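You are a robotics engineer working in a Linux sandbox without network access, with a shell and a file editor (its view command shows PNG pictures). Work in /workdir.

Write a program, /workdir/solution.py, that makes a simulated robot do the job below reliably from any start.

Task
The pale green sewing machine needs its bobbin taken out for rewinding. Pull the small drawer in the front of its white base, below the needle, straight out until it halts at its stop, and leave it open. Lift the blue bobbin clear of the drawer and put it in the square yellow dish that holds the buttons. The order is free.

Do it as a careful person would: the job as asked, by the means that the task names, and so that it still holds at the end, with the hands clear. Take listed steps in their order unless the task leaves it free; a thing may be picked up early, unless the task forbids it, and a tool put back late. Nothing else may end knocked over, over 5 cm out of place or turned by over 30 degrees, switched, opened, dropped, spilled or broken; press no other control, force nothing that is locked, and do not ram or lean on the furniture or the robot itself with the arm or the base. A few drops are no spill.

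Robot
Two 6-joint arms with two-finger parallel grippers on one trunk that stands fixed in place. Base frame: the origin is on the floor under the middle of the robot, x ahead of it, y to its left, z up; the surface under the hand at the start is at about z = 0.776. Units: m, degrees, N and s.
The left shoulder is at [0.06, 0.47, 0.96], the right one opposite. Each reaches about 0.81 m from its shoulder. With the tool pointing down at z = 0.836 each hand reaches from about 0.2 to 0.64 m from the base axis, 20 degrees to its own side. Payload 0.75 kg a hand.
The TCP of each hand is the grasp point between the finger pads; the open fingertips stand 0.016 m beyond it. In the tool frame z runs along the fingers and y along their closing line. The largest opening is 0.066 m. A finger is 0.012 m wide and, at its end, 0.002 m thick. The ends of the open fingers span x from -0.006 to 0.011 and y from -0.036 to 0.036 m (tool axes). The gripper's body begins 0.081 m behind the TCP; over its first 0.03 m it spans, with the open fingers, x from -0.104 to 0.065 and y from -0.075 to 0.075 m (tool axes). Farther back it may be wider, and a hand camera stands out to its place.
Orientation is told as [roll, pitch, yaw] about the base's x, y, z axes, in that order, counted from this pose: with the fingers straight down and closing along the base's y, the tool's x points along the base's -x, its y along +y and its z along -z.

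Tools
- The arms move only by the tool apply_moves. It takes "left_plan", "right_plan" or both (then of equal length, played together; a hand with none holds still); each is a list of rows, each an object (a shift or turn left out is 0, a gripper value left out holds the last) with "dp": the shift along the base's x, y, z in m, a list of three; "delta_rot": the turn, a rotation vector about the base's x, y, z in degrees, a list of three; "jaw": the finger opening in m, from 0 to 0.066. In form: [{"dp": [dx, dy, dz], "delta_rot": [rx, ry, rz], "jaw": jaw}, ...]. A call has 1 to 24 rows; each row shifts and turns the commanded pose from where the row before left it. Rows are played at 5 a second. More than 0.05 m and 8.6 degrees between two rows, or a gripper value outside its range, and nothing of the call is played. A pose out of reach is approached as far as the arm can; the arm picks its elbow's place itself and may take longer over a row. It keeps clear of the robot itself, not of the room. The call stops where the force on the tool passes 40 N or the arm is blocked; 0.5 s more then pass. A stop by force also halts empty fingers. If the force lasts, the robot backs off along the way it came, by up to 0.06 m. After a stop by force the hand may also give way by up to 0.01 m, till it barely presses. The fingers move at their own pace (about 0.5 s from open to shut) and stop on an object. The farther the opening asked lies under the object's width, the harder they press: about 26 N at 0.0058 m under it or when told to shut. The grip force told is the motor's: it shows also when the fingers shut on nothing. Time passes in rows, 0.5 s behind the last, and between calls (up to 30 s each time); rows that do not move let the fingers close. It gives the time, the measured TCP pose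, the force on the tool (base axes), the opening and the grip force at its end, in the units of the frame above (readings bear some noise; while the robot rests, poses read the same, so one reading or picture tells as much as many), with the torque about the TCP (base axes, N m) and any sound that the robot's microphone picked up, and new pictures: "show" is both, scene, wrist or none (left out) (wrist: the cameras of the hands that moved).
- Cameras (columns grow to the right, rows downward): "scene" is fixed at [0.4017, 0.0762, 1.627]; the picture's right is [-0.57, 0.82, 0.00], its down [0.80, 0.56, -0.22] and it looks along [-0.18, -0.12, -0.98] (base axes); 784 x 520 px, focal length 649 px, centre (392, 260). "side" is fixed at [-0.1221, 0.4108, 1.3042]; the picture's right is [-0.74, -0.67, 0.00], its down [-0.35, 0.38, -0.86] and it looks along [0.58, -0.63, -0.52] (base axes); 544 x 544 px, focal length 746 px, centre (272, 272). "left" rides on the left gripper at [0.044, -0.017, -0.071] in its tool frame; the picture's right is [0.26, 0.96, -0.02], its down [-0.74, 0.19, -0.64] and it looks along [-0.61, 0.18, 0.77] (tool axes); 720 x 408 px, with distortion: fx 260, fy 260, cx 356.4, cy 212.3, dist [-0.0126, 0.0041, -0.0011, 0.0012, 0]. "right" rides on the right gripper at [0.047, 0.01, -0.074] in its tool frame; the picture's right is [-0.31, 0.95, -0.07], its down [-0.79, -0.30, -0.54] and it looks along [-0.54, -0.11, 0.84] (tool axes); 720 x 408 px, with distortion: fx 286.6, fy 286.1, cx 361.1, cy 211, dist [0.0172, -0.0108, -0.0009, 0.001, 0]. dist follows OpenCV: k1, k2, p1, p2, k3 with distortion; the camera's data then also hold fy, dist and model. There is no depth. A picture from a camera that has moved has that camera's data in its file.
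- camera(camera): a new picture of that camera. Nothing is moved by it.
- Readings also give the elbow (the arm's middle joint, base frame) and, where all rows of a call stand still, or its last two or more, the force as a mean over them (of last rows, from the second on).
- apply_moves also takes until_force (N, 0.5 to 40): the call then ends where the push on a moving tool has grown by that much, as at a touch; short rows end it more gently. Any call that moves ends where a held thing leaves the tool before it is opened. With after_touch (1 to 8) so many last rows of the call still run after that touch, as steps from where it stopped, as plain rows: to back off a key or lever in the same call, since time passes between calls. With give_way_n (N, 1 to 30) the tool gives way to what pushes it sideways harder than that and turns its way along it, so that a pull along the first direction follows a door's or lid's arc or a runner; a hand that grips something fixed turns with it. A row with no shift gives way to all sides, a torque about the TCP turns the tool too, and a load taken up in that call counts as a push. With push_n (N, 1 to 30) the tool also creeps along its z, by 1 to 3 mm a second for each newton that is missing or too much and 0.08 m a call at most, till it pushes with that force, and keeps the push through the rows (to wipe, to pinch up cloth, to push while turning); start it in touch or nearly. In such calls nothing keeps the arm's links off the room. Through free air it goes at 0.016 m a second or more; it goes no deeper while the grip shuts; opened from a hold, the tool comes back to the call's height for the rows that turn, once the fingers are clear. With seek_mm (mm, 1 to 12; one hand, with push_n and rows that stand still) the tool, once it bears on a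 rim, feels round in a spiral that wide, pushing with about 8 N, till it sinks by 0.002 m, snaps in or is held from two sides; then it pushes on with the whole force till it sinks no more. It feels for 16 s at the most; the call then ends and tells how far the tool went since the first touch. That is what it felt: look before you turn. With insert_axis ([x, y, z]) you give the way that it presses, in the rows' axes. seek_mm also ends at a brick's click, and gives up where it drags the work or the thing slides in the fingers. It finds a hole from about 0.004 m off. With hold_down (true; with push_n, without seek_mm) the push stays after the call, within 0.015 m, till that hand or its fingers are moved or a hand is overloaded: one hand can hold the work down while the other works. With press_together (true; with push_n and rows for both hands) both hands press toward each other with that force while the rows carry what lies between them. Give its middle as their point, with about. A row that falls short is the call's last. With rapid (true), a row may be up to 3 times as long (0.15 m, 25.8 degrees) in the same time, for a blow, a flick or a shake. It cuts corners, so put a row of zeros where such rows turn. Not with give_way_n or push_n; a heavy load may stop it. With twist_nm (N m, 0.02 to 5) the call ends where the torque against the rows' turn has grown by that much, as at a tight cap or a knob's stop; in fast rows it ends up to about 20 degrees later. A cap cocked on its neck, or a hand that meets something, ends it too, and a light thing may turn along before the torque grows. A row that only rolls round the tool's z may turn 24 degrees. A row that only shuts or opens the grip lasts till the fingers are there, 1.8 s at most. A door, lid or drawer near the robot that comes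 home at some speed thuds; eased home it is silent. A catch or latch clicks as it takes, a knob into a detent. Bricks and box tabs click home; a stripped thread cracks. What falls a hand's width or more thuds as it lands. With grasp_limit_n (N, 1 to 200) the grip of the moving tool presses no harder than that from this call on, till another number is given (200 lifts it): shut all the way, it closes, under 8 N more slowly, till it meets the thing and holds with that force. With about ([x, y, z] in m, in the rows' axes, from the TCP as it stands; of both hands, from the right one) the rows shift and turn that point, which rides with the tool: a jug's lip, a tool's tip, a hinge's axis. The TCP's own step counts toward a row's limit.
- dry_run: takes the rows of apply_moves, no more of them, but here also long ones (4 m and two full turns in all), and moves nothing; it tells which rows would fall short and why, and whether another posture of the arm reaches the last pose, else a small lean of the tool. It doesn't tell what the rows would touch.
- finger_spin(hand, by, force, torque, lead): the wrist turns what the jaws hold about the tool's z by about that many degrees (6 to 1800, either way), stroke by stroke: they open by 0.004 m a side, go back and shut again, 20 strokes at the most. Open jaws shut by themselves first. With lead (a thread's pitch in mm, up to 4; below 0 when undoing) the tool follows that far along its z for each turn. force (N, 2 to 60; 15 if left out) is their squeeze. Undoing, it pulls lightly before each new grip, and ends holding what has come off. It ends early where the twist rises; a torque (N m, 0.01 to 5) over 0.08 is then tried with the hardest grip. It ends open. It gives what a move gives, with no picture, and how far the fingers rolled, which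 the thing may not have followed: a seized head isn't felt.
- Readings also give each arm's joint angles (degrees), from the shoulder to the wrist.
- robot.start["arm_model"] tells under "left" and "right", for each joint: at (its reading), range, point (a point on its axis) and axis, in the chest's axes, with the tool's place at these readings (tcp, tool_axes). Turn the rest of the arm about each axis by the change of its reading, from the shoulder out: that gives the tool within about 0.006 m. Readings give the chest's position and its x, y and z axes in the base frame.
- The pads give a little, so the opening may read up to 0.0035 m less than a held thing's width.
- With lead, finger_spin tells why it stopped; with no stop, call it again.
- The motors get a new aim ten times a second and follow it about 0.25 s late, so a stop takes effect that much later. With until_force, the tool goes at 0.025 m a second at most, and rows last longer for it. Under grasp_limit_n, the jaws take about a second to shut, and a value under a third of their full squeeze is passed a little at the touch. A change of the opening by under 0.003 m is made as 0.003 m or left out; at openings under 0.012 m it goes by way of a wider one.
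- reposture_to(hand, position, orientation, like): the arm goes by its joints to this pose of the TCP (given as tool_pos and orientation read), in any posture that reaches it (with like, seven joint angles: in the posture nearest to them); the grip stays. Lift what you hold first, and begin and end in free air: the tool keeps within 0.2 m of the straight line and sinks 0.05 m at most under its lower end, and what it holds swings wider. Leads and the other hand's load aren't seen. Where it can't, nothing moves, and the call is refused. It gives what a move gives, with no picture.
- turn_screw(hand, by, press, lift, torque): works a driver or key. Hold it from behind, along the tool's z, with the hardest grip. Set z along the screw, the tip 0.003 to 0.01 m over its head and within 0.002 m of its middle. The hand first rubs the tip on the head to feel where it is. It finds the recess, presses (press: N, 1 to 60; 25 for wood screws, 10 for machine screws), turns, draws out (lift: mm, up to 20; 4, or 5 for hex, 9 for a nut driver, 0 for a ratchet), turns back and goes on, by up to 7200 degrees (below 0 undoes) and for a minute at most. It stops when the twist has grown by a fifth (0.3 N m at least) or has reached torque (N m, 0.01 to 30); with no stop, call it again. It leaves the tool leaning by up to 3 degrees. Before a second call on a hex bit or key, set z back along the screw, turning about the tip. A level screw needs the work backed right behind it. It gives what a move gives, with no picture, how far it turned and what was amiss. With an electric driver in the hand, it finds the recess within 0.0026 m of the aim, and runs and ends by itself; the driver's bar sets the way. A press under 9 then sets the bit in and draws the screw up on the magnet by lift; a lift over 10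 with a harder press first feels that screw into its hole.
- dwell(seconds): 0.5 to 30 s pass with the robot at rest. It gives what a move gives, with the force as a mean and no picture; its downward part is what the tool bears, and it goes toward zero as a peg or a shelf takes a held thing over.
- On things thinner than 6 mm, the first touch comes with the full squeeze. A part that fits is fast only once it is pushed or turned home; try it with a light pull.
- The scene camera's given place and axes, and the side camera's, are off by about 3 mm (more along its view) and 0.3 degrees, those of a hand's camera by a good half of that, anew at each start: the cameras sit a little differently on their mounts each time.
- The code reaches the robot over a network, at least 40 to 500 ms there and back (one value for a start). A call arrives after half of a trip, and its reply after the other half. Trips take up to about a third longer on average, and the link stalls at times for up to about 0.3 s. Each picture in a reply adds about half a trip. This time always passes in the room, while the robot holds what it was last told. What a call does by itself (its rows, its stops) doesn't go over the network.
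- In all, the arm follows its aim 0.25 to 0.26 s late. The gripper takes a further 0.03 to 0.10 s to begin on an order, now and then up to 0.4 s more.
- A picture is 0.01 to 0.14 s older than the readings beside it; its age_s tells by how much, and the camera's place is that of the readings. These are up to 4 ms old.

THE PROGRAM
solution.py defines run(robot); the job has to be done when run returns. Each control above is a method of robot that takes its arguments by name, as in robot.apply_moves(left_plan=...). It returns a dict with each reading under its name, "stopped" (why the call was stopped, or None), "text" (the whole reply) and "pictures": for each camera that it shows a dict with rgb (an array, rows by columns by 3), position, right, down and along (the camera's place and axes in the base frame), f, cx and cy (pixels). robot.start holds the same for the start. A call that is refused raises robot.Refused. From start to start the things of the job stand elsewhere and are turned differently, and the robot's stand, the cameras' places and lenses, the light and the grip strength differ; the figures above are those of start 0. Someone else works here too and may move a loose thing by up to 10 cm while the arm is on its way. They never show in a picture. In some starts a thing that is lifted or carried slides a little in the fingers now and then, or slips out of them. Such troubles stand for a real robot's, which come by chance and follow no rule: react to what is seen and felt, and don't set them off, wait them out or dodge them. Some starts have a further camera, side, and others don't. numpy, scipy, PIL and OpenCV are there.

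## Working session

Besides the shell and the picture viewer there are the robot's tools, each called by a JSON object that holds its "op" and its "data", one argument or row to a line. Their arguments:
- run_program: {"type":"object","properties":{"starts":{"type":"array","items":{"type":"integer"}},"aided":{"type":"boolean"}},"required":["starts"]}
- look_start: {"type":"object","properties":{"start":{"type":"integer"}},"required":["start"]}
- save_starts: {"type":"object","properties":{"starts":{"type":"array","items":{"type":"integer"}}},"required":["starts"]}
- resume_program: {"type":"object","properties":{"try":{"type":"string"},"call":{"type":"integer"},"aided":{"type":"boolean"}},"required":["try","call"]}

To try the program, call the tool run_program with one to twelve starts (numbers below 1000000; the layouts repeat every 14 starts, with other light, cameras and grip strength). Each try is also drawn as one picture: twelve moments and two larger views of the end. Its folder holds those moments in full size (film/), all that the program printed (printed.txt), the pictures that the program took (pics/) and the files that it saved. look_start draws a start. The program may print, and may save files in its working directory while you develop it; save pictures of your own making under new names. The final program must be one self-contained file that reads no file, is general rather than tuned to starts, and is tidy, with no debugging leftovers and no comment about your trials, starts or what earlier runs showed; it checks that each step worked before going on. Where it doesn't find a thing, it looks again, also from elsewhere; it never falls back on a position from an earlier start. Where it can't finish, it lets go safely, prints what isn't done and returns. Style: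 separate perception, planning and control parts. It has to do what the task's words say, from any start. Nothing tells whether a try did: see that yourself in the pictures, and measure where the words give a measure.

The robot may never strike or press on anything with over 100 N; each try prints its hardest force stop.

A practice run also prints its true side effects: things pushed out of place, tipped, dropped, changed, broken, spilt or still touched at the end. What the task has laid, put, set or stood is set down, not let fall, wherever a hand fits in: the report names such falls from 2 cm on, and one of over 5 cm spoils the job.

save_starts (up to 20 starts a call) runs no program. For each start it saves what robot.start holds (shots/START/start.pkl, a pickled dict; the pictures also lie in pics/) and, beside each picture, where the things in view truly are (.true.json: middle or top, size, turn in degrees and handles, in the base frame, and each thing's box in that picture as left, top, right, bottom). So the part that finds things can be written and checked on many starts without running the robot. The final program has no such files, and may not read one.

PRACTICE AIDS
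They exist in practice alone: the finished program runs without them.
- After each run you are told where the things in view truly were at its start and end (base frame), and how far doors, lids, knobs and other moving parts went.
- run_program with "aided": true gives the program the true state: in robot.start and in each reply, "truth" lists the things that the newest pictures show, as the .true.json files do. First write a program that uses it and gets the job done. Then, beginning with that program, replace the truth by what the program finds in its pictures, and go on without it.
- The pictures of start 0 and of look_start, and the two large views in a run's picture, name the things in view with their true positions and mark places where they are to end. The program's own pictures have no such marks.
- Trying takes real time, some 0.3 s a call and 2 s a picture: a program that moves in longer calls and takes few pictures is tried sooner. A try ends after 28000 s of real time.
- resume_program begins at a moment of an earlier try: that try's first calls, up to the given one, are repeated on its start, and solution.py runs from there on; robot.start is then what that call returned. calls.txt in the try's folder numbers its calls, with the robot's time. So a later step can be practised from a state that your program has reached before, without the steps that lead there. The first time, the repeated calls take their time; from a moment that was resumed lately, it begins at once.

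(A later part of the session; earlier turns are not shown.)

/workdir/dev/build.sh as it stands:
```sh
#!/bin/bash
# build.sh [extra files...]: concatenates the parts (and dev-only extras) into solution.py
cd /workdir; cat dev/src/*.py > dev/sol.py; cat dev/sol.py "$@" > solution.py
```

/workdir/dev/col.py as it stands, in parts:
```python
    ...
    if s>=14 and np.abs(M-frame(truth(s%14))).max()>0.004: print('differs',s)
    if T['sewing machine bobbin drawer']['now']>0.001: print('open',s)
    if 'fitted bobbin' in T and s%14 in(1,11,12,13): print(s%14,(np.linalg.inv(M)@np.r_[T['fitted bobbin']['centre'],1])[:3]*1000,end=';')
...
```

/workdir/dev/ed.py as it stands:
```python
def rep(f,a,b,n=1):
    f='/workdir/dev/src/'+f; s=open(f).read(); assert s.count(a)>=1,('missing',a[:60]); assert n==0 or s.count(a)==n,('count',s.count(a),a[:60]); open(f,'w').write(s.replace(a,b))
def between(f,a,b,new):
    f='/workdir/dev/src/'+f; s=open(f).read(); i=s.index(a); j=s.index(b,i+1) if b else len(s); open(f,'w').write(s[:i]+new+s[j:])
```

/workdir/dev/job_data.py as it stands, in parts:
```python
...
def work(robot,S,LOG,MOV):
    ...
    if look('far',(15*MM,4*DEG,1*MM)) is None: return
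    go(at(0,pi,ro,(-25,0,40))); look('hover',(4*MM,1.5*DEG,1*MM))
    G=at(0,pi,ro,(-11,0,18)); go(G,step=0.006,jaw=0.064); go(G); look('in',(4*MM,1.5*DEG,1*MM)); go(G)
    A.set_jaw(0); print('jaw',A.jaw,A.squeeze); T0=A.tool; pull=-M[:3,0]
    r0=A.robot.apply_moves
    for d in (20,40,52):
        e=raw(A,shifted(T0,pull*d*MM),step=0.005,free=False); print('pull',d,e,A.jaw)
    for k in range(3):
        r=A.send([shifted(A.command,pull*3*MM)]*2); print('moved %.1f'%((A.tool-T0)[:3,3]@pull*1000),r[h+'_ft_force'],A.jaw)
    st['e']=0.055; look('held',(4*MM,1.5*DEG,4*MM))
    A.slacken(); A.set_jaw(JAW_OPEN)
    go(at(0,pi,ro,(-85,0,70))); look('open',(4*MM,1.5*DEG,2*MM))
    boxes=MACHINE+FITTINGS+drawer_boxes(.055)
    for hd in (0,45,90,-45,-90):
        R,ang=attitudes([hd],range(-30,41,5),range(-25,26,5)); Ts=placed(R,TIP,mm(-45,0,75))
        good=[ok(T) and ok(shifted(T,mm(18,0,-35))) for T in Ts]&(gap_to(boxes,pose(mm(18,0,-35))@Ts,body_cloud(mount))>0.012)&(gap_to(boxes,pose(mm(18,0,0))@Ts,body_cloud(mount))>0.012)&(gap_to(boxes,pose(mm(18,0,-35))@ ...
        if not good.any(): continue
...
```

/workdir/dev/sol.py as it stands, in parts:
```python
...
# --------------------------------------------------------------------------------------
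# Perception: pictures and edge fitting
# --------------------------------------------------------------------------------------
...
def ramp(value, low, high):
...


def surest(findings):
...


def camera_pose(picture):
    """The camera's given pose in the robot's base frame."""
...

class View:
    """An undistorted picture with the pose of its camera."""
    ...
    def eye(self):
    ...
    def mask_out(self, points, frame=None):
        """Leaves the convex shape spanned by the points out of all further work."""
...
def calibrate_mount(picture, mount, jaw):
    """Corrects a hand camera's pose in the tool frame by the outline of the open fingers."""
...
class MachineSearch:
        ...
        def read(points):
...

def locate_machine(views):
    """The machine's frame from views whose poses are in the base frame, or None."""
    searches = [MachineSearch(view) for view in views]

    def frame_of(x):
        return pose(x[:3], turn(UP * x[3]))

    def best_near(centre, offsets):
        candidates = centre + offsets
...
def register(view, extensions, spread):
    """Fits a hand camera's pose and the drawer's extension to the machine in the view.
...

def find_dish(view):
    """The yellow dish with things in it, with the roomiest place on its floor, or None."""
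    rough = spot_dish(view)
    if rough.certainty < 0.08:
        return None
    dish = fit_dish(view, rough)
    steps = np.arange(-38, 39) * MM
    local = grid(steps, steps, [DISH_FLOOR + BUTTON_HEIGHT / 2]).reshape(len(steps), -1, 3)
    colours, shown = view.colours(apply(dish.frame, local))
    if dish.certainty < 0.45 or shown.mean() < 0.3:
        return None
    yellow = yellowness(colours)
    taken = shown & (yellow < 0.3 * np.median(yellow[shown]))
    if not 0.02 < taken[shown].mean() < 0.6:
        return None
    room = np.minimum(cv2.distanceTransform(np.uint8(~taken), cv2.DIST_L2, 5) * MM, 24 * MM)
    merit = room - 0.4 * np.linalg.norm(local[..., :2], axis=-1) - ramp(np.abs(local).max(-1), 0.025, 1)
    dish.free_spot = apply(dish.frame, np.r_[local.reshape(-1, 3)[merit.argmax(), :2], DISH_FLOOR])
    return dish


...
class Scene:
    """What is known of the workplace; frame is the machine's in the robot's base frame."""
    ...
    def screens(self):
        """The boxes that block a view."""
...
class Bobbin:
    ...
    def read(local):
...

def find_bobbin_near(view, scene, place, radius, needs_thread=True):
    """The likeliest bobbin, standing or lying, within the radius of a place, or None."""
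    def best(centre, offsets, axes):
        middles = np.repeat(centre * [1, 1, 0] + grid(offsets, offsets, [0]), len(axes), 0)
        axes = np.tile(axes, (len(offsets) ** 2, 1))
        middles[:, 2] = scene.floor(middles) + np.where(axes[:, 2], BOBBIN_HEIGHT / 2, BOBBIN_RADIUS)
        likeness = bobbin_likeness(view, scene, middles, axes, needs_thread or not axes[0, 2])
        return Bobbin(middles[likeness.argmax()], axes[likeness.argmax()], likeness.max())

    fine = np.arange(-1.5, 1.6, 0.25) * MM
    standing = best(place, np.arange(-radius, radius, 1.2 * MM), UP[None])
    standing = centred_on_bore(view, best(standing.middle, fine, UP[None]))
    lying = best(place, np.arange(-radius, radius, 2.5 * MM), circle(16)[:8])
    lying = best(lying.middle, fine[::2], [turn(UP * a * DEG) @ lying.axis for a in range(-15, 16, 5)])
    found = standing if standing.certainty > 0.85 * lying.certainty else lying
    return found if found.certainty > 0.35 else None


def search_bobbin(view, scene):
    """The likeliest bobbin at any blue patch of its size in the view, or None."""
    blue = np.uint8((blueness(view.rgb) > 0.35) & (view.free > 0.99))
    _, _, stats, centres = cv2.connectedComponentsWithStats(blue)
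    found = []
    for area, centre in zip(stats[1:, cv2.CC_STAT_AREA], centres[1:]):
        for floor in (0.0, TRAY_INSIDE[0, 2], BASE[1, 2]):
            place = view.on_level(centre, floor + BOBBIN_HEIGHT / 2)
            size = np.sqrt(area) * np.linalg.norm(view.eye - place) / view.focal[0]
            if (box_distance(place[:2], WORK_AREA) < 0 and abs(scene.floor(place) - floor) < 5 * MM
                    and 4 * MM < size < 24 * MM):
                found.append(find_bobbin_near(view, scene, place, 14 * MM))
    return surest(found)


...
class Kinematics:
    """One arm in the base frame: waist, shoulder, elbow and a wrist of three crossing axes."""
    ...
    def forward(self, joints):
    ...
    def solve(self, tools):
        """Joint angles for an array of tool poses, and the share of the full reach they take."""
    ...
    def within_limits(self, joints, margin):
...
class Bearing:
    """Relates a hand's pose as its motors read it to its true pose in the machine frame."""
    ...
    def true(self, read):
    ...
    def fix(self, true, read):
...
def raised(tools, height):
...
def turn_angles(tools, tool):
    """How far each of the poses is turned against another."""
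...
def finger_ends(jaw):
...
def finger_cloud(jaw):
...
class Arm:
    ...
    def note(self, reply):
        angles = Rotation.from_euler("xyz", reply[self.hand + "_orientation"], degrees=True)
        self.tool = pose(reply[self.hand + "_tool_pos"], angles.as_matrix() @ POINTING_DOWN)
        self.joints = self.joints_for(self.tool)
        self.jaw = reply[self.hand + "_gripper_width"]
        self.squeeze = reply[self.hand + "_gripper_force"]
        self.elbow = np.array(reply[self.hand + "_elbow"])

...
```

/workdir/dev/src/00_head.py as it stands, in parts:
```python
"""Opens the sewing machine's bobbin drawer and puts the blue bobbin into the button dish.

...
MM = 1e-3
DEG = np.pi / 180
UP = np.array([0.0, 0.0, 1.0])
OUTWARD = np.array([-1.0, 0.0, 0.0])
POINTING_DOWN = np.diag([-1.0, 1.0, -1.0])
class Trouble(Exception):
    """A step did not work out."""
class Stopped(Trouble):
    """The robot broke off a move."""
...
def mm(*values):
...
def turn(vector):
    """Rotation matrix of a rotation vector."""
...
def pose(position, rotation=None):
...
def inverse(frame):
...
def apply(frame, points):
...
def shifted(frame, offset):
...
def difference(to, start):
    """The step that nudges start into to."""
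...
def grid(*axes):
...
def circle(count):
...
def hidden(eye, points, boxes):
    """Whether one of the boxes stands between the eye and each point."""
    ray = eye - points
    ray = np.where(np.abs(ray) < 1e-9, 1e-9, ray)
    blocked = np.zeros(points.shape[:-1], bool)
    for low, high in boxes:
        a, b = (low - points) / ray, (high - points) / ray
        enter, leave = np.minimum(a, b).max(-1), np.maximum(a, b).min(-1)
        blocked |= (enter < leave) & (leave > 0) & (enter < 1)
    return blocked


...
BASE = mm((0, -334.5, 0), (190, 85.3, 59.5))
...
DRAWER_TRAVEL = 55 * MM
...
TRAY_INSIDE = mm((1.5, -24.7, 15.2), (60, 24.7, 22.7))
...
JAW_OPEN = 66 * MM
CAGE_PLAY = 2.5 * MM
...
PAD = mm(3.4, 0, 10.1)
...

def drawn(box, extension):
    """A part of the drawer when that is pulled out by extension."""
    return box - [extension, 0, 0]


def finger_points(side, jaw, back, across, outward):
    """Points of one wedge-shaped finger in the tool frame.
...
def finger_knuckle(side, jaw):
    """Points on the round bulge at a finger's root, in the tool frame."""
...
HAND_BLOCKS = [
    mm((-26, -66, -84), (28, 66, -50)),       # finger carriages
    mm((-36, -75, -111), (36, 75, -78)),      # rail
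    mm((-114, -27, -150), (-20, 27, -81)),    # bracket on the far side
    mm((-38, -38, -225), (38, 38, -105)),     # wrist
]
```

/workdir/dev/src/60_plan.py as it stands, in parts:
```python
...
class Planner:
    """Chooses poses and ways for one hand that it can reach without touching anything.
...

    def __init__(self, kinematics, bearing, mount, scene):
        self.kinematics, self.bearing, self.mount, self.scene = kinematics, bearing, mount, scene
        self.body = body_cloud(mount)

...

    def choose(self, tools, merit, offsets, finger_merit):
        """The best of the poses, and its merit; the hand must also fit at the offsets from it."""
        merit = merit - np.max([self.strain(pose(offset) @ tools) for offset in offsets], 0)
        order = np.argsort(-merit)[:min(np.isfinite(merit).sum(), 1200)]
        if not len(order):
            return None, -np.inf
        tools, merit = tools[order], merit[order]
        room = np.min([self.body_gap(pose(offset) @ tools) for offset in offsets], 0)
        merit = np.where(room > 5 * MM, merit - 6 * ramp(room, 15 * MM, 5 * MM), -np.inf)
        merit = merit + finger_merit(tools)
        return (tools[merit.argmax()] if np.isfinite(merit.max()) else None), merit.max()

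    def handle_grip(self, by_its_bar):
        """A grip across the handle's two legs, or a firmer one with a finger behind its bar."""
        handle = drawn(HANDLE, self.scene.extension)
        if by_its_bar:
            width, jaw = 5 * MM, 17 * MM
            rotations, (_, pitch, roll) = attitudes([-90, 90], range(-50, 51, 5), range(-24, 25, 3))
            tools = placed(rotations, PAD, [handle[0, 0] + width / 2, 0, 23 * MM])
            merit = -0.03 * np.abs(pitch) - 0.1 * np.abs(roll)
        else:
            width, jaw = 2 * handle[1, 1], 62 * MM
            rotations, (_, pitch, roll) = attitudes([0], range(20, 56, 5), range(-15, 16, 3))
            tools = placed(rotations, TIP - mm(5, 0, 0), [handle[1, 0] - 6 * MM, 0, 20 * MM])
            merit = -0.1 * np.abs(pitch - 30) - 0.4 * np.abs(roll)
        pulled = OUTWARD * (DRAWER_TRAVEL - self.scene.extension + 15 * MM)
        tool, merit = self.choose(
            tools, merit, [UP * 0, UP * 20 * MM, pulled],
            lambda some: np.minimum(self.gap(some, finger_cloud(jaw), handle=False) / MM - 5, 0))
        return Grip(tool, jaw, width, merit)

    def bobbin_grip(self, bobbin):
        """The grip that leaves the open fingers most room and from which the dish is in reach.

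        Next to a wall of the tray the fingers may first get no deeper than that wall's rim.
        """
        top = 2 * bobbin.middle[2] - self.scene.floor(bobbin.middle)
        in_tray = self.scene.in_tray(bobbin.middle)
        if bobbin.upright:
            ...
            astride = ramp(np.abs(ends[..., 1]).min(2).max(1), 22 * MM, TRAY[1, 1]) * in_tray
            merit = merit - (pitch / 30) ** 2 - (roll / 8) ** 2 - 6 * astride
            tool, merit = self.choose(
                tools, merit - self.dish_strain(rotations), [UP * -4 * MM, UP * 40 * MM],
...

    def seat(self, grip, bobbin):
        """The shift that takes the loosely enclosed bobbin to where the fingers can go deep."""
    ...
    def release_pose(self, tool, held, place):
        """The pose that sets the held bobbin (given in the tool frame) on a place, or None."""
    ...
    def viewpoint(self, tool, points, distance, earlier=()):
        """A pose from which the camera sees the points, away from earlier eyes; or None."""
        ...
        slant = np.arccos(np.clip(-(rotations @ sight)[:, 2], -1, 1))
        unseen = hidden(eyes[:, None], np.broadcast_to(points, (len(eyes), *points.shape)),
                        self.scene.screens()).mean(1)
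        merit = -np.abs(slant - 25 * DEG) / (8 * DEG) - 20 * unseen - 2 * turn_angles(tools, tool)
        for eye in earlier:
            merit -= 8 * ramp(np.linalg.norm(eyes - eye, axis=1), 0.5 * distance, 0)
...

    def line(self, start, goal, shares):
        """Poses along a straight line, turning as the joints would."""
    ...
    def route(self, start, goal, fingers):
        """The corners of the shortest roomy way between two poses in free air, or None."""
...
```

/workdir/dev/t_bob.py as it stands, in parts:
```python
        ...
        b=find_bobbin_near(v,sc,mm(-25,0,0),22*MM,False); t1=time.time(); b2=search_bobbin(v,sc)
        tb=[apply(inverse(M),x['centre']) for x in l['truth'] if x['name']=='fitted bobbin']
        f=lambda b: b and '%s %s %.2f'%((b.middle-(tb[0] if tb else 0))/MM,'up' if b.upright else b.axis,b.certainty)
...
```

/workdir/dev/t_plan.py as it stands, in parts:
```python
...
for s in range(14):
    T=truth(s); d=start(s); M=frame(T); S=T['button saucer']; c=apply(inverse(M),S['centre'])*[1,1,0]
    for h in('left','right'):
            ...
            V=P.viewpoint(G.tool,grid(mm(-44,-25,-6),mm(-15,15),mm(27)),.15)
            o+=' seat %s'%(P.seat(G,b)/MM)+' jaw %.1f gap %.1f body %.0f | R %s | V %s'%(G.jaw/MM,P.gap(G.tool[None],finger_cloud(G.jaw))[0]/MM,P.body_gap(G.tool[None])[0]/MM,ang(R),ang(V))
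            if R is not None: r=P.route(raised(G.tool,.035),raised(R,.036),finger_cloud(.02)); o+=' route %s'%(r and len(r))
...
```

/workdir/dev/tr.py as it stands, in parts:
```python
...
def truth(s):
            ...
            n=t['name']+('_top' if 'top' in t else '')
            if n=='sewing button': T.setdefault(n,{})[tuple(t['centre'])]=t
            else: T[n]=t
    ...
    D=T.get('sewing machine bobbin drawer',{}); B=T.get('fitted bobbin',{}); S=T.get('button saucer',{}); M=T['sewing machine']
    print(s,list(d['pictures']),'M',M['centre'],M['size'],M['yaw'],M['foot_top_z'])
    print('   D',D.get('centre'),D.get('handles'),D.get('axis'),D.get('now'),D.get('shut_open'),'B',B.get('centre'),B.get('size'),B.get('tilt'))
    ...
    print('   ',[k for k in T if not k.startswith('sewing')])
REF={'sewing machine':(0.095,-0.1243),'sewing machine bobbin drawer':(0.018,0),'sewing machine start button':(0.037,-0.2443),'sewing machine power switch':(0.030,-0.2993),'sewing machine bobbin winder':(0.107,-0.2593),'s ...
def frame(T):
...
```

```bash
cd /workdir; python3 - <<'E'
import sys; sys.path.insert(0,'dev')
from ed import *
rep('60_plan.py','''            merit = merit - (pitch / 30) ** 2 - (roll / 8) ** 2 - 6 * astride
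''','''            eyes = (raised(tools, 25 * MM) @ self.mount)[:, :3, 3]
            blind = self.unseen(eyes, bobbin.middle + circle(4) * 6 * MM + UP * 5 * MM)
            merit = merit - (pitch / 30) ** 2 - (roll / 8) ** 2 - 6 * astride - 8 * blind
''')
rep('60_plan.py','''        unseen = hidden(eyes[:, None], np.broadcast_to(points, (len(eyes), *points.shape)),
                        self.scene.screens()).mean(1)
        merit = -np.abs(slant - 25 * DEG) / (8 * DEG) - 20 * unseen - 2 * turn_angles(tools, tool)
''','''        merit = (-np.abs(slant - 25 * DEG) / (8 * DEG) - 20 * self.unseen(eyes, points)
                 - 2 * turn_angles(tools, tool))
''')
rep('60_plan.py','    def choose(','''    def unseen(self, eyes, points):
        """For each eye, the share of the points that the machine hides from it."""
        return hidden(eyes[:, None], points, self.scene.screens()).mean(1)

    def choose(''')
rep('00_head.py','blocked = np.zeros(points.shape[:-1], bool)','blocked = np.zeros(ray.shape[:-1], bool)')
rep('00_head.py','def drawn(','''def hand_hulls(jaw):
    """Corner points of the convex pieces of both fingers, in the tool frame."""
    def piece(side, *backs):
        return finger_points(side, jaw, *grid(mm(*backs), [0, 1], [0, 1]).T)
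    return [hull for side in (-1, 1) for hull in
            (piece(side, 0, 62), np.vstack([finger_knuckle(side, jaw), piece(side, 62, 72)]))]


def drawn(''')
E
cat > dev/src/70_arm.py <<'E'


# --------------------------------------------------------------------------------------
# Control
# --------------------------------------------------------------------------------------

class Arm:
    """Drives one arm by its motor readings, making up for the friction in its joints."""

    def __init__(self, robot, name):
        self.robot, self.name = robot, name
        self.kinematics = Kinematics(robot.start, name)
        # How far each joint's command must lead it to turn it down (row 0) or up (row 1).
        self.lead = np.radians([[-0.2, -2.4, -0.8, -0.2, -0.3, -0.2], [0.2, -0.2, 0, 0.2, 0.3, 0.2]])
        self.note(robot.start)
        self.command = self.tool

    def note(self, reply):
        angles = Rotation.from_euler("xyz", reply[self.name + "_orientation"], degrees=True)
        self.tool = pose(reply[self.name + "_tool_pos"], angles.as_matrix() @ POINTING_DOWN)
        self.joints = self.joints_for(self.tool)
        self.jaw = reply[self.name + "_gripper_width"]

    def joints_for(self, tool):
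        return self.kinematics.solve(tool[None])[0][0]

    def hulls(self):
        """Corner points of convex shapes that cover the arm and its hand, in the base frame."""
        cube = grid(*[[-1, 1]] * 3)
        links = self.kinematics.links(self.joints)
        shoulder, elbow, wrist = (apply(links[i], self.kinematics.pivots[i]) + cube * size
                                  for i, size in zip((1, 2, 4), mm(60, 50, 35)))
        blocks = [grid(*block.T) for block in HAND_BLOCKS] + hand_hulls(self.jaw)
        return [np.vstack([shoulder, elbow]), np.vstack([elbow, wrist])] + [
            apply(self.tool, (block[:, None] + cube * 6 * MM).reshape(-1, 3)) for block in blocks]

    def _call(self, control, **arguments):
        try:
            reply = control(**arguments)
        except self.robot.Refused as refusal:
            raise Trouble(f"a move was refused: {refusal}") from None
        self.note(reply)
        if reply["stopped"]:
            self.command = self.tool
            raise Stopped(reply["stopped"])

    def reposture(self, tool):
        """Goes by the joints to a pose, which is then exactly the robot's commanded one."""
        angles = Rotation.from_matrix(tool[:3, :3] @ POINTING_DOWN).as_euler("xyz", degrees=True)
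        self._call(self.robot.reposture_to, hand=self.name, position=tool[:3, 3].tolist(),
                   orientation=angles.tolist(),
                   like=np.insert(np.degrees(self.joints_for(tool)), 2, 0).tolist())
        self.command = tool

    def send(self, commands, jaw=None):
        """Plays commanded tool poses, one a row."""
        for first in range(0, len(commands), 24):
            batch = commands[first:first + 24]
            steps = [difference(to, start) for start, to in zip([self.command] + batch, batch)]
            grip = {} if jaw is None else {"jaw": float(np.clip(jaw, 0, JAW_OPEN))}
            self._call(self.robot.apply_moves, **{self.name + "_plan": [
                {"dp": step[:3].tolist(), "delta_rot": np.degrees(step[3:]).tolist(), **grip}
                for step in steps]})
            self.command = batch[-1]

    def follow(self, path, jaw=None, free=True):
        """Goes along joint angles, one set a row. In free air it learns the joints' friction."""
        start = self.joints
        lead = self.joints_for(self.command) - start
        path = np.vstack([start, path])
        commands = []
        for row, joints in enumerate(path):
            ahead = path[min(row + 2, len(path) - 1)] - path[max(row - 2, 0)]
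            wanted = np.where(ahead > 0, self.lead[1], self.lead[0])
            share = ramp(np.abs(ahead), 0.01 * DEG, 0.08 * DEG) * (0.8 if row == 0 else 1)
            lead = np.clip(lead + share * (wanted - lead), *self.lead)
            commands.append(self.kinematics.forward(joints + lead))
        self.send(commands + commands[-1:], jaw)
        if free:
            lag = self.joints_for(self.command) - self.joints
            slid = (self.joints - start) * np.sign(ahead) > 0.2 * DEG
            stuck = (path[-1] - self.joints) * np.sign(ahead) > 0.08 * DEG
            for joint in np.flatnonzero((np.abs(ahead) > 0.08 * DEG) & (slid | stuck)):
                side = int(ahead[joint] > 0)
                self.lead[side, joint] += 0.5 * np.clip(lag[joint] - self.lead[side, joint], -DEG, DEG)
            self.lead.sort(0)

    def urge(self, offset, rows=2):
        """Shifts the command alone, which presses the harder the less the hand can follow."""
        self.send([shifted(self.command, offset * min(row / (rows - 1), 1))
                   for row in range(1, rows + 1)])

    def slacken(self):
        """Stops pushing: brings each joint's command to the middle of its friction."""
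        self.send([self.kinematics.forward(self.joints + self.lead.mean(0))])

    def set_jaw(self, jaw):
        self.send([self.command] * 3, jaw)


class Hand:
    """One hand, steered in the machine frame with the help of its camera."""

    def __init__(self, arm, mount, scene):
        self.arm, self.mount, self.scene = arm, mount, scene
        self.bearing = Bearing(arm.kinematics, scene.frame)
        self.planner = Planner(arm.kinematics, self.bearing, mount, scene)
        self.last_fix = None

    @property
    def tool(self):
        return self.bearing.true(self.arm.tool)

    def picture(self):
        view = View(take_picture(self.arm.robot, self.arm.name), self.tool @ self.mount)
        for hull in hand_hulls(self.arm.jaw):
            view.mask_out(hull, self.mount)
        return view

    def take_bearings(self, view, drawer_moved=False):
        """Learns the hand's true pose and the drawer's extension, if the view shows the drawer."""
        shift, twist = 15 * MM, 4 * DEG
        if self.last_fix is not None:
            step = difference(self.tool, self.last_fix)
            doubt = min(0.2 + 2 * np.linalg.norm(step[:3]) + 0.3 * np.linalg.norm(step[3:]), 0.8)
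            shift, twist = doubt * shift, doubt * twist
        if drawer_moved:
            extension = register(view, np.linspace(0, DRAWER_TRAVEL, 7), (shift, twist, 4 * MM))
        else:
            extension = register(view, [self.scene.extension], (shift, twist, 1 * MM))
        if extension is None:
            return False
        self.scene.extension = max(extension, 0.0)
        self.bearing.fix(view.frame @ inverse(self.mount), self.arm.tool)
        self.last_fix = self.tool
        return True

    def miss(self, goal):
        """How far the finger pads are from where the goal pose has them."""
        return apply(self.tool, PAD) - apply(goal, PAD)

    def go(self, goal, pace=6 * MM, jaw=None, free=True):
        """Moves straight to a pose, by at most about pace a row, easing in at the end."""
        ends, stretch = self.arm.kinematics.solve(self.bearing.read(goal[None]))
        if stretch[0] > 0.995 or not self.arm.kinematics.within_limits(ends[0], DEG):
            raise Trouble("a pose is out of reach")
        rows = 2 + int(max(np.linalg.norm(self.miss(goal)) / pace,
                           np.linalg.norm(ends[0] - self.arm.joints) / (3.5 * DEG)))
        shares = np.sin(np.arange(1, rows + 1) / rows * np.pi / 2)
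        path = self.arm.kinematics.solve(self.bearing.read(self.planner.line(self.tool, goal, shares)))
        self.arm.follow(path[0], jaw, free)

    def settle(self, goal, tolerance=1.2 * MM):
        """Goes to a pose in free air and corrects until it is reached."""
        for _ in range(4):
            if np.linalg.norm(self.miss(goal) * [1, 1, 0.5]) < tolerance:
                return
            self.go(goal)

    def travel(self, goal, jaw=None, load=None):
        """Moves between places in free air, around whatever is in the way."""
        if goal is None:
            raise Trouble("no clear pose is in reach")
        clouds = [finger_cloud(opening) for opening in (self.arm.jaw, jaw) if opening is not None]
        corners = self.planner.route(self.tool, goal, np.vstack(clouds + [load] * (load is not None)))
        if corners is None:
            raise Trouble("no clear way was found")
        for corner in corners:
            self.go(corner, 15 * MM, jaw)
        if np.linalg.norm(self.miss(goal)) > 15 * MM:
            raise Trouble("the hand did not arrive")

    def rise(self, height):
        """Lifts the hand straight up until its fingertips are that high above the table."""
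        missing = height - apply(self.tool, finger_ends(self.arm.jaw))[:, 2].min()
        if missing > 2 * MM:
            self.go(raised(self.tool, missing), free=False)

    def feel_along(self, step, most, halts):
        """Urges the hand on, step by step, until it halts that often in a row; True if it did."""
        halted = 0
        for _ in range(most):
            before = self.tool
            self.arm.urge(step)
            halted = halted + 1 if self.miss(before) @ step < 0.35 * step @ step else 0
            if halted >= halts():
                return True
        return False


def take_picture(robot, camera):
    return robot.camera(camera=camera)["pictures"][camera]
E
cat > dev/src/80_job.py <<'E'


# --------------------------------------------------------------------------------------
# The job
# --------------------------------------------------------------------------------------

class Job:
    """The steps of the task, each checked and, where it went wrong, taken again."""

    ATTEMPTS = 12
    CLEAR_HEIGHT = 70 * MM

    def __init__(self, robot):
        self.robot = robot
        self.arms = [Arm(robot, name) for name in ("left", "right")]
        self.fixed_cameras = [name for name in ("scene", "side") if name in robot.start["pictures"]]
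        self.scene, self.hands, self.hand = None, [], None
        self.drawer_open = self.bobbin_placed = False

    def perform(self):
        self.survey()
        for _ in range(self.ATTEMPTS):
            try:
                if not self.drawer_open:
                    self.open_drawer()
                if not self.bobbin_placed:
                    self.move_bobbin()
                self.inspect_drawer()
                return
            except Trouble as trouble:
                print(f"Setback: {trouble}")
                self.back_off()

    def undone(self):
        return [text for done, text in ((self.drawer_open, "the drawer is not open to its stop"),
                                        (self.bobbin_placed, "the bobbin is not in the dish"))
                if not done]

    # ---- getting in and out of the way

    def park(self, arm):
        """Draws a hand back and swings it aside, out of the way of cameras and other hand."""
        side = np.sign(arm.kinematics.shoulder[1])
        beside = self.scene.frame[1, 3] + BASE[int(side > 0), 1] + side * 0.2 if self.scene else side * 0.45
        place = np.array([0.29, side * np.clip(side * beside, 0.14, 0.8), 1.05])
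        back = np.array([min(place[0] - arm.tool[0, 3], 0), 0, max(1.0 - arm.tool[2, 3], 0)])
        arm.urge(back, rows=3 + int(np.linalg.norm(back) / (20 * MM)))
        arm.reposture(pose(place, POINTING_DOWN))

    def dismiss(self):
        if self.hand:
            self.hand.rise(self.CLEAR_HEIGHT)
            self.park(self.hand.arm)
            self.hand = None

    def employ(self, hand):
        """Makes this the working hand: brings it before the drawer, where it takes its bearings."""
        if hand is not self.hand:
            self.dismiss()
            self.hand = hand
            self.look_at_drawer(grid(mm(-30) - self.scene.extension, mm(-20, 20), mm(30)), 0.19)

    def back_off(self):
        self.hand.arm.slacken()
        self.hand.arm.set_jaw(max(self.hand.arm.jaw + 6 * MM, 24 * MM))
        self.hand.rise(self.CLEAR_HEIGHT)
        self.hand.arm.reposture(self.hand.arm.tool)

    # ---- looking

    def fixed_views(self, frame):
        """New pictures from the fixed cameras, posed in a frame, with the arms left out."""
        views = []
        for name in self.fixed_cameras:
            picture = take_picture(self.robot, name)
            views.append(View(picture, inverse(frame) @ camera_pose(picture)))
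            for hull in (hull for arm in self.arms for hull in arm.hulls()):
                views[-1].mask_out(hull, camera_pose(picture))
        return views

    def survey(self):
        """Calibrates the hand cameras, moves the arms aside and finds machine and dish."""
        pictures = self.robot.start["pictures"]
        mounts = [calibrate_mount(pictures[arm.name], inverse(arm.tool) @ camera_pose(pictures[arm.name]),
                                  arm.jaw)[0] for arm in self.arms]
        frame = locate_machine([View(pictures[name], camera_pose(pictures[name]))
                                for name in self.fixed_cameras])
        self.scene = None if frame is None else Scene(frame)
        for arm in self.arms:
            self.park(arm)
        views = self.fixed_views(np.eye(4))
        frame = locate_machine(views)
        if frame is None:
            raise Trouble("the sewing machine was not found")
        for view in views:
            view.frame = inverse(frame) @ view.frame
        self.scene = Scene(frame, dish=surest(map(find_dish, views)))
        self.hands = [Hand(arm, mount, self.scene) for arm, mount in zip(self.arms, mounts)]

    def look_at_drawer(self, points, distance, earlier=()):
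        """A view of these points in which the hand has found the drawer."""
        hand, eyes = self.hand, list(earlier)
        for _ in range(3):
            hand.travel(hand.planner.viewpoint(hand.tool, points, distance, eyes), JAW_OPEN)
            view = hand.picture()
            if hand.take_bearings(view, drawer_moved=True):
                return view
            eyes.append(view.eye)
        raise Trouble("the drawer was not found")

    def inspect_drawer(self, earlier=()):
        """Looks into the drawer and checks that it is out at its stop."""
        view = self.look_at_drawer(grid(mm(-42, -25, -8), mm(-14, 14), mm(27)), 0.155, earlier)
        self.drawer_open = self.scene.extension > DRAWER_TRAVEL - 1.5 * MM
        if not self.drawer_open:
            raise Trouble("the drawer is short of its stop")
        return view

    def look_for_dish(self, view):
        """Finds the dish in the hand's view, or else by the fixed cameras."""
        dish = find_dish(view) or surest(map(find_dish, self.fixed_views(self.scene.frame)))
        if dish is None:
            raise Trouble("the dish was not found")
        self.scene.dish = dish

    # ---- the drawer

    def open_drawer(self):
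        opened = Scene(self.scene.frame, DRAWER_TRAVEL, self.scene.dish)
        typical = Bobbin(drawn(TRAY_INSIDE, DRAWER_TRAVEL).mean(0) * [1, 1, 0] + UP * 21 * MM, UP)
        self.employ(max(self.hands, key=lambda hand: hand.planner.handle_grip(False).merit + Planner(
            hand.arm.kinematics, hand.bearing, hand.mount, opened).bobbin_grip(typical).merit))
        hand = self.hand
        grip = hand.planner.handle_grip(False)
        hand.travel(shifted(grip.tool, mm(-20, 0, 45)), grip.jaw)
        for offset in (mm(-8, 0, 18), mm(0, 0, 0)):
            if not hand.take_bearings(hand.picture()):
                raise Trouble("the handle was lost from sight")
            hand.settle(shifted(grip.tool, offset))
        hand.arm.set_jaw(0)
        if abs(hand.arm.jaw - grip.width) > 4 * MM:
            raise Trouble("the fingers missed the handle")
        stop = shifted(hand.tool, OUTWARD * (DRAWER_TRAVEL - self.scene.extension))
        if hand.miss(stop)[0] > 6 * MM:
            hand.go(shifted(stop, -OUTWARD * 4 * MM), 5 * MM, free=False)
        hand.feel_along(OUTWARD * 2 * MM, 20, lambda: 2 if hand.miss(stop)[0] < 4 * MM else 6)
        self.scene.extension = DRAWER_TRAVEL - max(hand.miss(stop)[0], 0)
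        hand.arm.slacken()
        hand.arm.set_jaw(grip.width + 12 * MM)
        hand.go(shifted(hand.tool, mm(-6, 0, 25)), free=False)
        hand.rise(self.CLEAR_HEIGHT)

    # ---- the bobbin

    def move_bobbin(self):
        view = self.inspect_drawer()
        bobbin = find_bobbin_near(view, self.scene, mm(-25, 0, 0), 22 * MM, needs_thread=False)
        if bobbin is None:
            raise Trouble("the bobbin was not found")
        self.employ(max(self.hands, key=lambda hand: hand.planner.bobbin_grip(bobbin).merit
                        + 2 * (hand is self.hand)))
        self.set_down(self.pick_up(bobbin))

    def pick_up(self, bobbin):
        """Grips the bobbin and lifts it; gives how it sits in the tool frame."""
        hand = self.hand
        grip = hand.planner.bobbin_grip(bobbin)
        if grip.tool is None:
            raise Trouble("the bobbin is out of reach")
        hand.travel(raised(grip.tool, 45 * MM), grip.jaw)
        for height in mm(24, 12, 11):
            view = hand.picture()
            hand.take_bearings(view)
            seen = find_bobbin_near(view, self.scene, bobbin.middle, 8 * MM, needs_thread=False)
            if seen:
                grip.tool, bobbin = shifted(grip.tool, seen.middle - bobbin.middle), seen
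            hand.settle(raised(grip.tool, height), 0.9 * MM)
        hand.go(grip.tool, 3 * MM, free=False)
        hand.picture()
        hand.arm.set_jaw(grip.width + CAGE_PLAY)
        shift = hand.planner.seat(grip, bobbin)
        hand.go(shifted(grip.tool, shift), 3 * MM, free=False)
        hand.arm.set_jaw(0)
        if abs(hand.arm.jaw - grip.width + MM) > 3 * MM:
            raise Trouble("the fingers missed the bobbin")
        held = Bobbin(apply(inverse(hand.tool), bobbin.middle + shift * [1, 1, 0]) * [1, 0, 1],
                      bobbin.axis @ hand.tool[:3, :3])
        hand.go(raised(hand.tool, 35 * MM), 4 * MM, free=False)
        return held

    def set_down(self, held):
        hand = self.hand
        load = held.middle + grid(*[mm(-7, 7)] * 3)
        for _ in range(4):
            spot = self.scene.dish.free_spot
            release = hand.planner.release_pose(hand.tool, held, spot)
            if release is None:
                raise Trouble("the dish is out of reach")
            hand.travel(raised(release, 36 * MM), load=load)
            self.look_for_dish(hand.picture())
            if np.linalg.norm(self.scene.dish.free_spot - spot) < 15 * MM:
                break
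        release = shifted(release, self.scene.dish.free_spot - spot)
        hand.go(raised(release, 25 * MM))
        hand.go(raised(release, 7 * MM), 4 * MM, free=False)
        hand.feel_along(-UP * 2.5 * MM, 8, lambda: 1)
        hand.arm.set_jaw(hand.arm.jaw + 8 * MM)
        hand.rise(45 * MM)
        hand.picture()
        self.bobbin_placed = True


def run(robot):
    job = Job(robot)
    try:
        job.perform()
    except Trouble as trouble:
        print(f"Giving up: {trouble}")
    job.dismiss()
    print("Not done: " + "; ".join(job.undone()) if job.undone() else "Done.")
E
cat > dev/rec.py <<'E'


# ---- dev only: recording and logging
import pickle as _pk, time as _time, traceback as _tb
_LOG=open('log.txt','w'); _REC=[]; _ST={'truth':{},'n':0,'job':None}; _VIEWS=[]
def _p(*a): print('%3d'%_ST['n'],*a,file=_LOG,flush=True)
def _v(x,k=1000): return '('+' '.join('%.1f'%(a*k) for a in x)+')'
def _ang(T):
    if T is None: return 'None'
    a=Rotation.from_matrix(T[:3,:3]@POINTING_DOWN).as_euler('ZXY',degrees=True); return 'h%.0f p%.0f r%.0f'%(a[0],-a[2],a[1])
class _Robot:
    def __init__(s,r): s._r=r; s.start=r.start; s.Refused=r.Refused; s._truth(r.start)
    def _truth(s,r):
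        for t in r.get('truth') or []:
            if 'centre' in t and t['name']!='sewing button':
                old=_ST['truth'].get(t['name']); _ST['truth'][t['name']]=t
                if old and t['name'] not in('fitted bobbin','sewing machine bobbin drawer') and np.linalg.norm(np.subtract(old['centre'],t['centre']))>.004: _p('!! MOVED',t['name'],old['centre'],t['centre'])
    def __getattr__(s,n):
        def f(**k):
            _ST['n']+=1
            try: r=getattr(s._r,n)(**k)
            except s.Refused as e: _p('!! REFUSED',n,e); _REC.append((n,k,str(e))); raise
            _REC.append((n,k,r)); s._truth(r)
            if n!='camera': _ST['last']=r
            if r.get('stopped'): _p('!! STOPPED',r['stopped'])
            odd=[l for l in r['text'].split('\n') if not l.startswith(('left','right','time','chest'))or 'short' in l]
            if odd and n!='camera': _p('!! TEXT',odd)
            return r
        return f
def _wrap(owner,name,after):
    f=owner[name] if isinstance(owner,dict) else getattr(owner,name)
    def g(*a,**k):
        r=f(*a,**k)
        try: after(r,*a,**k)
        except Exception: _p('logerr',name,_tb.format_exc())
        return r
    if isinstance(owner,dict): owner[name]=g
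    else: setattr(owner,name,g)
def _trueM():
    T=_ST['truth']
    if 'M' not in _ST:
        REF={'sewing machine':(0.095,-0.1243),'sewing machine start button':(0.037,-0.2443),'sewing machine power switch':(0.030,-0.2993),'sewing machine bobbin winder':(0.107,-0.2593),'sewing machine needle bar':(0.089,0),'sewing machine hand wheel':(0.101,-0.3433),'sewing machine presser foot':(0.110,0.0427)}
        n=[k for k in REF if k in T]; A=np.array([REF[k] for k in n]); B=np.array([T[k]['centre'][:2] for k in n])
        a=(A-A.mean(0))@[1,1j]; b=(B-B.mean(0))@[1,1j]; th=np.angle((b*a.conj()).sum())
        M=pose([0,0,T['sewing machine']['foot_top_z'][0]],turn(UP*th)); M[:2,3]=B.mean(0)-M[:2,:2]@A.mean(0)
        if 'sewing machine needle bar' not in T: return M
        _ST['M']=M
    return _ST['M']
def _t(name):
    t=_ST['truth'].get(name)
    if not t: return ''
    return 'TRUE '+('%.1f'%(t['now']*1000) if 'now' in t else _v(apply(inverse(_trueM()),t['centre']))+' tilt %s'%t.get('tilt'))
def _force(a): return _v(_ST['last'][a.name+'_ft_force'],1)
_wrap(Hand,'go',lambda r,h,g,*a,**k:_p('  go',h.arm.name[0],_v(apply(g,PAD)),_ang(g),'miss',_v(h.miss(g)),'jaw %.1f'%(h.arm.jaw*1000),'' if k.get('free',True) else 'contact'))
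_wrap(Arm,'urge',lambda r,a,o,**k:_p('  urge',_v(o),'->',_v(apply(_ST['job'].hand.tool,PAD)) if _ST['job'].hand else '',_force(a)))
_wrap(Arm,'set_jaw',lambda r,a,j:_p('  jaw %.1f -> %.1f'%(j*1000,a.jaw*1000),_ST['last'][a.name+'_gripper_force'],_v(apply(_ST['job'].hand.tool,PAD)) if _ST['job'].hand else ''))
def _pic(v,h): _ST['before']=h.tool; v.n=_ST['n']; _VIEWS.append((v,dict(n=v.n,exp=v.frame,hand=h.arm.name,jaw=h.arm.jaw,mount=h.mount,truth=dict(_ST['truth']),e=h.scene.extension,dish=h.scene.dish and (h.scene.dish.frame,h.scene.dish.side)))); _p('picture',_t('fitted bobbin'))
_wrap(Hand,'picture',_pic)
def _fix(vs,j,frame):
    for i,v in enumerate(vs): v.n=_ST['n']-len(vs)+1+i; _VIEWS.append((v,dict(n=v.n,exp=v.frame,hand=j.fixed_cameras[i],truth=dict(_ST['truth']),e=j.scene.extension if j.scene else 0,dish=j.scene and j.scene.dish and (j.scene.dish.frame,j.scene.dish.side))))
_wrap(Job,'fixed_views',_fix)
_wrap(Hand,'take_bearings',lambda r,h,v,**k:_p('bearings',r,'q %.2f'%getattr(v,'quality',-1),'ext %.1f'%(h.scene.extension*1000),_t('sewing machine bobbin drawer'),'jump',_v(h.miss(_ST['before'])),_v(difference(h.tool,_ST['before'])[3:],57.3)))
_b=lambda r: r and '%s %s c%.2f'%(_v(r.middle),'up' if r.upright else _v(r.axis,1),r.certainty)
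_wrap(globals(),'find_bobbin_near',lambda r,*a,**k:_p('bobbin',_b(r),_t('fitted bobbin')))
_wrap(globals(),'search_bobbin',lambda r,*a,**k:_p('search',_b(r),_t('fitted bobbin')))
_wrap(globals(),'find_dish',lambda r,*a,**k:_p('dish',r and (_v(r.middle),_v(r.free_spot),'c%.2f'%r.certainty),_t('button saucer')))
_wrap(globals(),'locate_machine',lambda r,*a,**k:_p('machine',None if r is None else (_v(r[:3,3]),'err',_v(difference(r,_trueM())*[1,1,1,.0573,.0573,.0573]) if _ST['truth'] else '')))
for _n in('bobbin_grip','handle_grip'): _wrap(Planner,_n,lambda r,p,*a,_n=_n:_p(_n,'LR'[int(p.kinematics.shoulder[1]<0)],_ang(r.tool),'jaw %.1f merit %.1f'%(r.jaw*1000,r.merit)))
_wrap(Job,'__init__',lambda r,j,*a:_ST.update(job=j))
_run=run; _print=print
def print(*a,**k):
    if 'file' not in k: _p('>>',*a)
    _print(*a,**k)
def run(robot):
    t=_time.process_time()
    try: _run(_Robot(robot))
    finally:
        _p('cpu %.0f'%(_time.process_time()-t),[np.degrees(a.lead).round(1).tolist() for a in _ST['job'].arms])
        _pk.dump(dict(start=robot.start,rec=_REC,M=_ST.get('M'),views=[dict(d,frame=v.frame,free=np.packbits(v.free>.99,axis=1)) for v,d in _VIEWS]),open('rec.pkl','wb'))
E
dev/build.sh dev/rec.py
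```

```text
(no output)
```

{"op": "run_program", "data": {
  "starts": [2],
  "aided": true
}}

```text
start 2: the program ran to its end; ended at 128 s after 70 calls; force stops 0; side effects: none; picture: runs/009_start2/film.png
truly, at the start (base frame, m): sewing machine bobbin drawer middle [0.449, 0.162, 0.81], slid to 0.0 (shut 0.0, open 0.055); fitted bobbin middle [0.455, 0.16, 0.811], turned -26.0 degrees; button saucer top [0.336, 0.06, 0.793], turned -6.0 degrees; sewing machine start button middle [0.488, -0.081, 0.89], slid to -0.0 (shut 0.0, open 0.003); sewing machine power switch middle [0.485, -0.136, 0.886], turned to -0.0 degrees (shut 0.0, open 36.0); denim patch middle [0.396, 0.396, 0.791], its own corners [[0.48, 0.339, 0.793], [0.452, 0.474, 0.792], [0.317, 0.451, 0.792], [0.344, 0.316, 0.792]], 100% lying open; sewing machine bobbin winder middle [0.559, -0.089, 1.067], slid to 0.0 (shut 0.0, open 0.02); sewing machine middle [0.536, 0.044, 0.932], turned -85.0 degrees; sewing machine presser foot middle [0.537, 0.212, 0.907], slid to 0.0 (shut 0.0, open 0.012); sewing button middle [0.357, 0.031, 0.796], turned -6.0 degrees; sewing button middle [0.307, 0.039, 0.796], turned -6.0 degrees; sewing machine hand wheel middle [0.559, -0.174, 1.0], turned to 0.0 degrees (shut 0.0, open 360.0); button saucer middle [0.336, 0.06, 0.8], turned -6.0 degrees; sewing button middle [0.363, 0.08, 0.796], turned -6.0 degrees; sewing machine needle bar middle [0.52, 0.168, 0.907], slid to -0.0 (shut 0.0, open 0.012); sewing button middle [0.314, 0.088, 0.796], turned -6.0 degrees
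truly, at the end (base frame, m): sewing machine bobbin drawer middle [0.394, 0.157, 0.81], slid to 0.055 (shut 0.0, open 0.055); fitted bobbin middle [0.343, 0.061, 0.8], turned 24.0 degrees; button saucer top [0.339, 0.057, 0.793], turned -6.0 degrees; denim patch middle [0.396, 0.396, 0.791], its own corners [[0.48, 0.339, 0.793], [0.452, 0.474, 0.792], [0.317, 0.451, 0.792], [0.344, 0.316, 0.792]], 100% lying open; thread spool middle [0.408, -0.278, 0.812], turned 95.0 degrees; empty bobbin middle [0.433, -0.336, 0.796], turned 95.0 degrees; handkerchief middle [0.41, 0.608, 0.79], its own corners [[0.511, 0.505, 0.792], [0.514, 0.703, 0.791], [0.315, 0.706, 0.792], [0.313, 0.509, 0.792]], 100% lying open; sewing machine hand wheel middle [0.559, -0.174, 1.0], turned to 0.0 degrees (shut 0.0, open 360.0); sewing machine power switch middle [0.485, -0.136, 0.887], turned to -0.0 degrees (shut 0.0, open 36.0); sewing machine presser foot middle [0.537, 0.212, 0.907], slid to 0.0 (shut 0.0, open 0.012); sewing machine needle bar middle [0.52, 0.168, 0.907], slid to -0.0 (shut 0.0, open 0.012); sewing machine start button middle [0.488, -0.081, 0.89], slid to -0.0 (shut 0.0, open 0.003); sewing machine bobbin winder middle [0.559, -0.089, 1.067], slid to 0.0 (shut 0.0, open 0.02); sewing button middle [0.316, 0.086, 0.796], turned -6.0 degrees; sewing button middle [0.365, 0.078, 0.796], turned -6.0 degrees
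truly, parts that move: sewing machine bobbin drawer slides from 0 (shut) to 55 (open) mm: 0 at the start, 0 to 55 on the way, 55 at the end; sewing machine start button slides from 0 (shut) to 3 (open) mm: -0 at the start, -0 to -0 on the way, -0 at the end; sewing machine power switch turns from 0 (shut) to 36 (open) degrees: -0 at the start, -0 to -0 on the way, -0 at the end; sewing machine bobbin winder slides from 0 (shut) to 20 (open) mm: 0 at the start, 0 to 0 on the way, 0 at the end; sewing machine presser foot slides from 0 (shut) to 12 (open) mm: 0 at the start, 0 to 0 on the way, 0 at the end; sewing machine hand wheel turns from 0 (shut) to 360 (open) degrees: 0 at the start, 0 to 0 on the way, 0 at the end; sewing machine needle bar slides from 0 (shut) to 12 (open) mm: -0 at the start, -0 to -0 on the way, -0 at the end; water distiller start button slides from 0 (shut) to 3 (open) mm: -0 at the start, -0 to -0 on the way, -0 at the end
Done.
```

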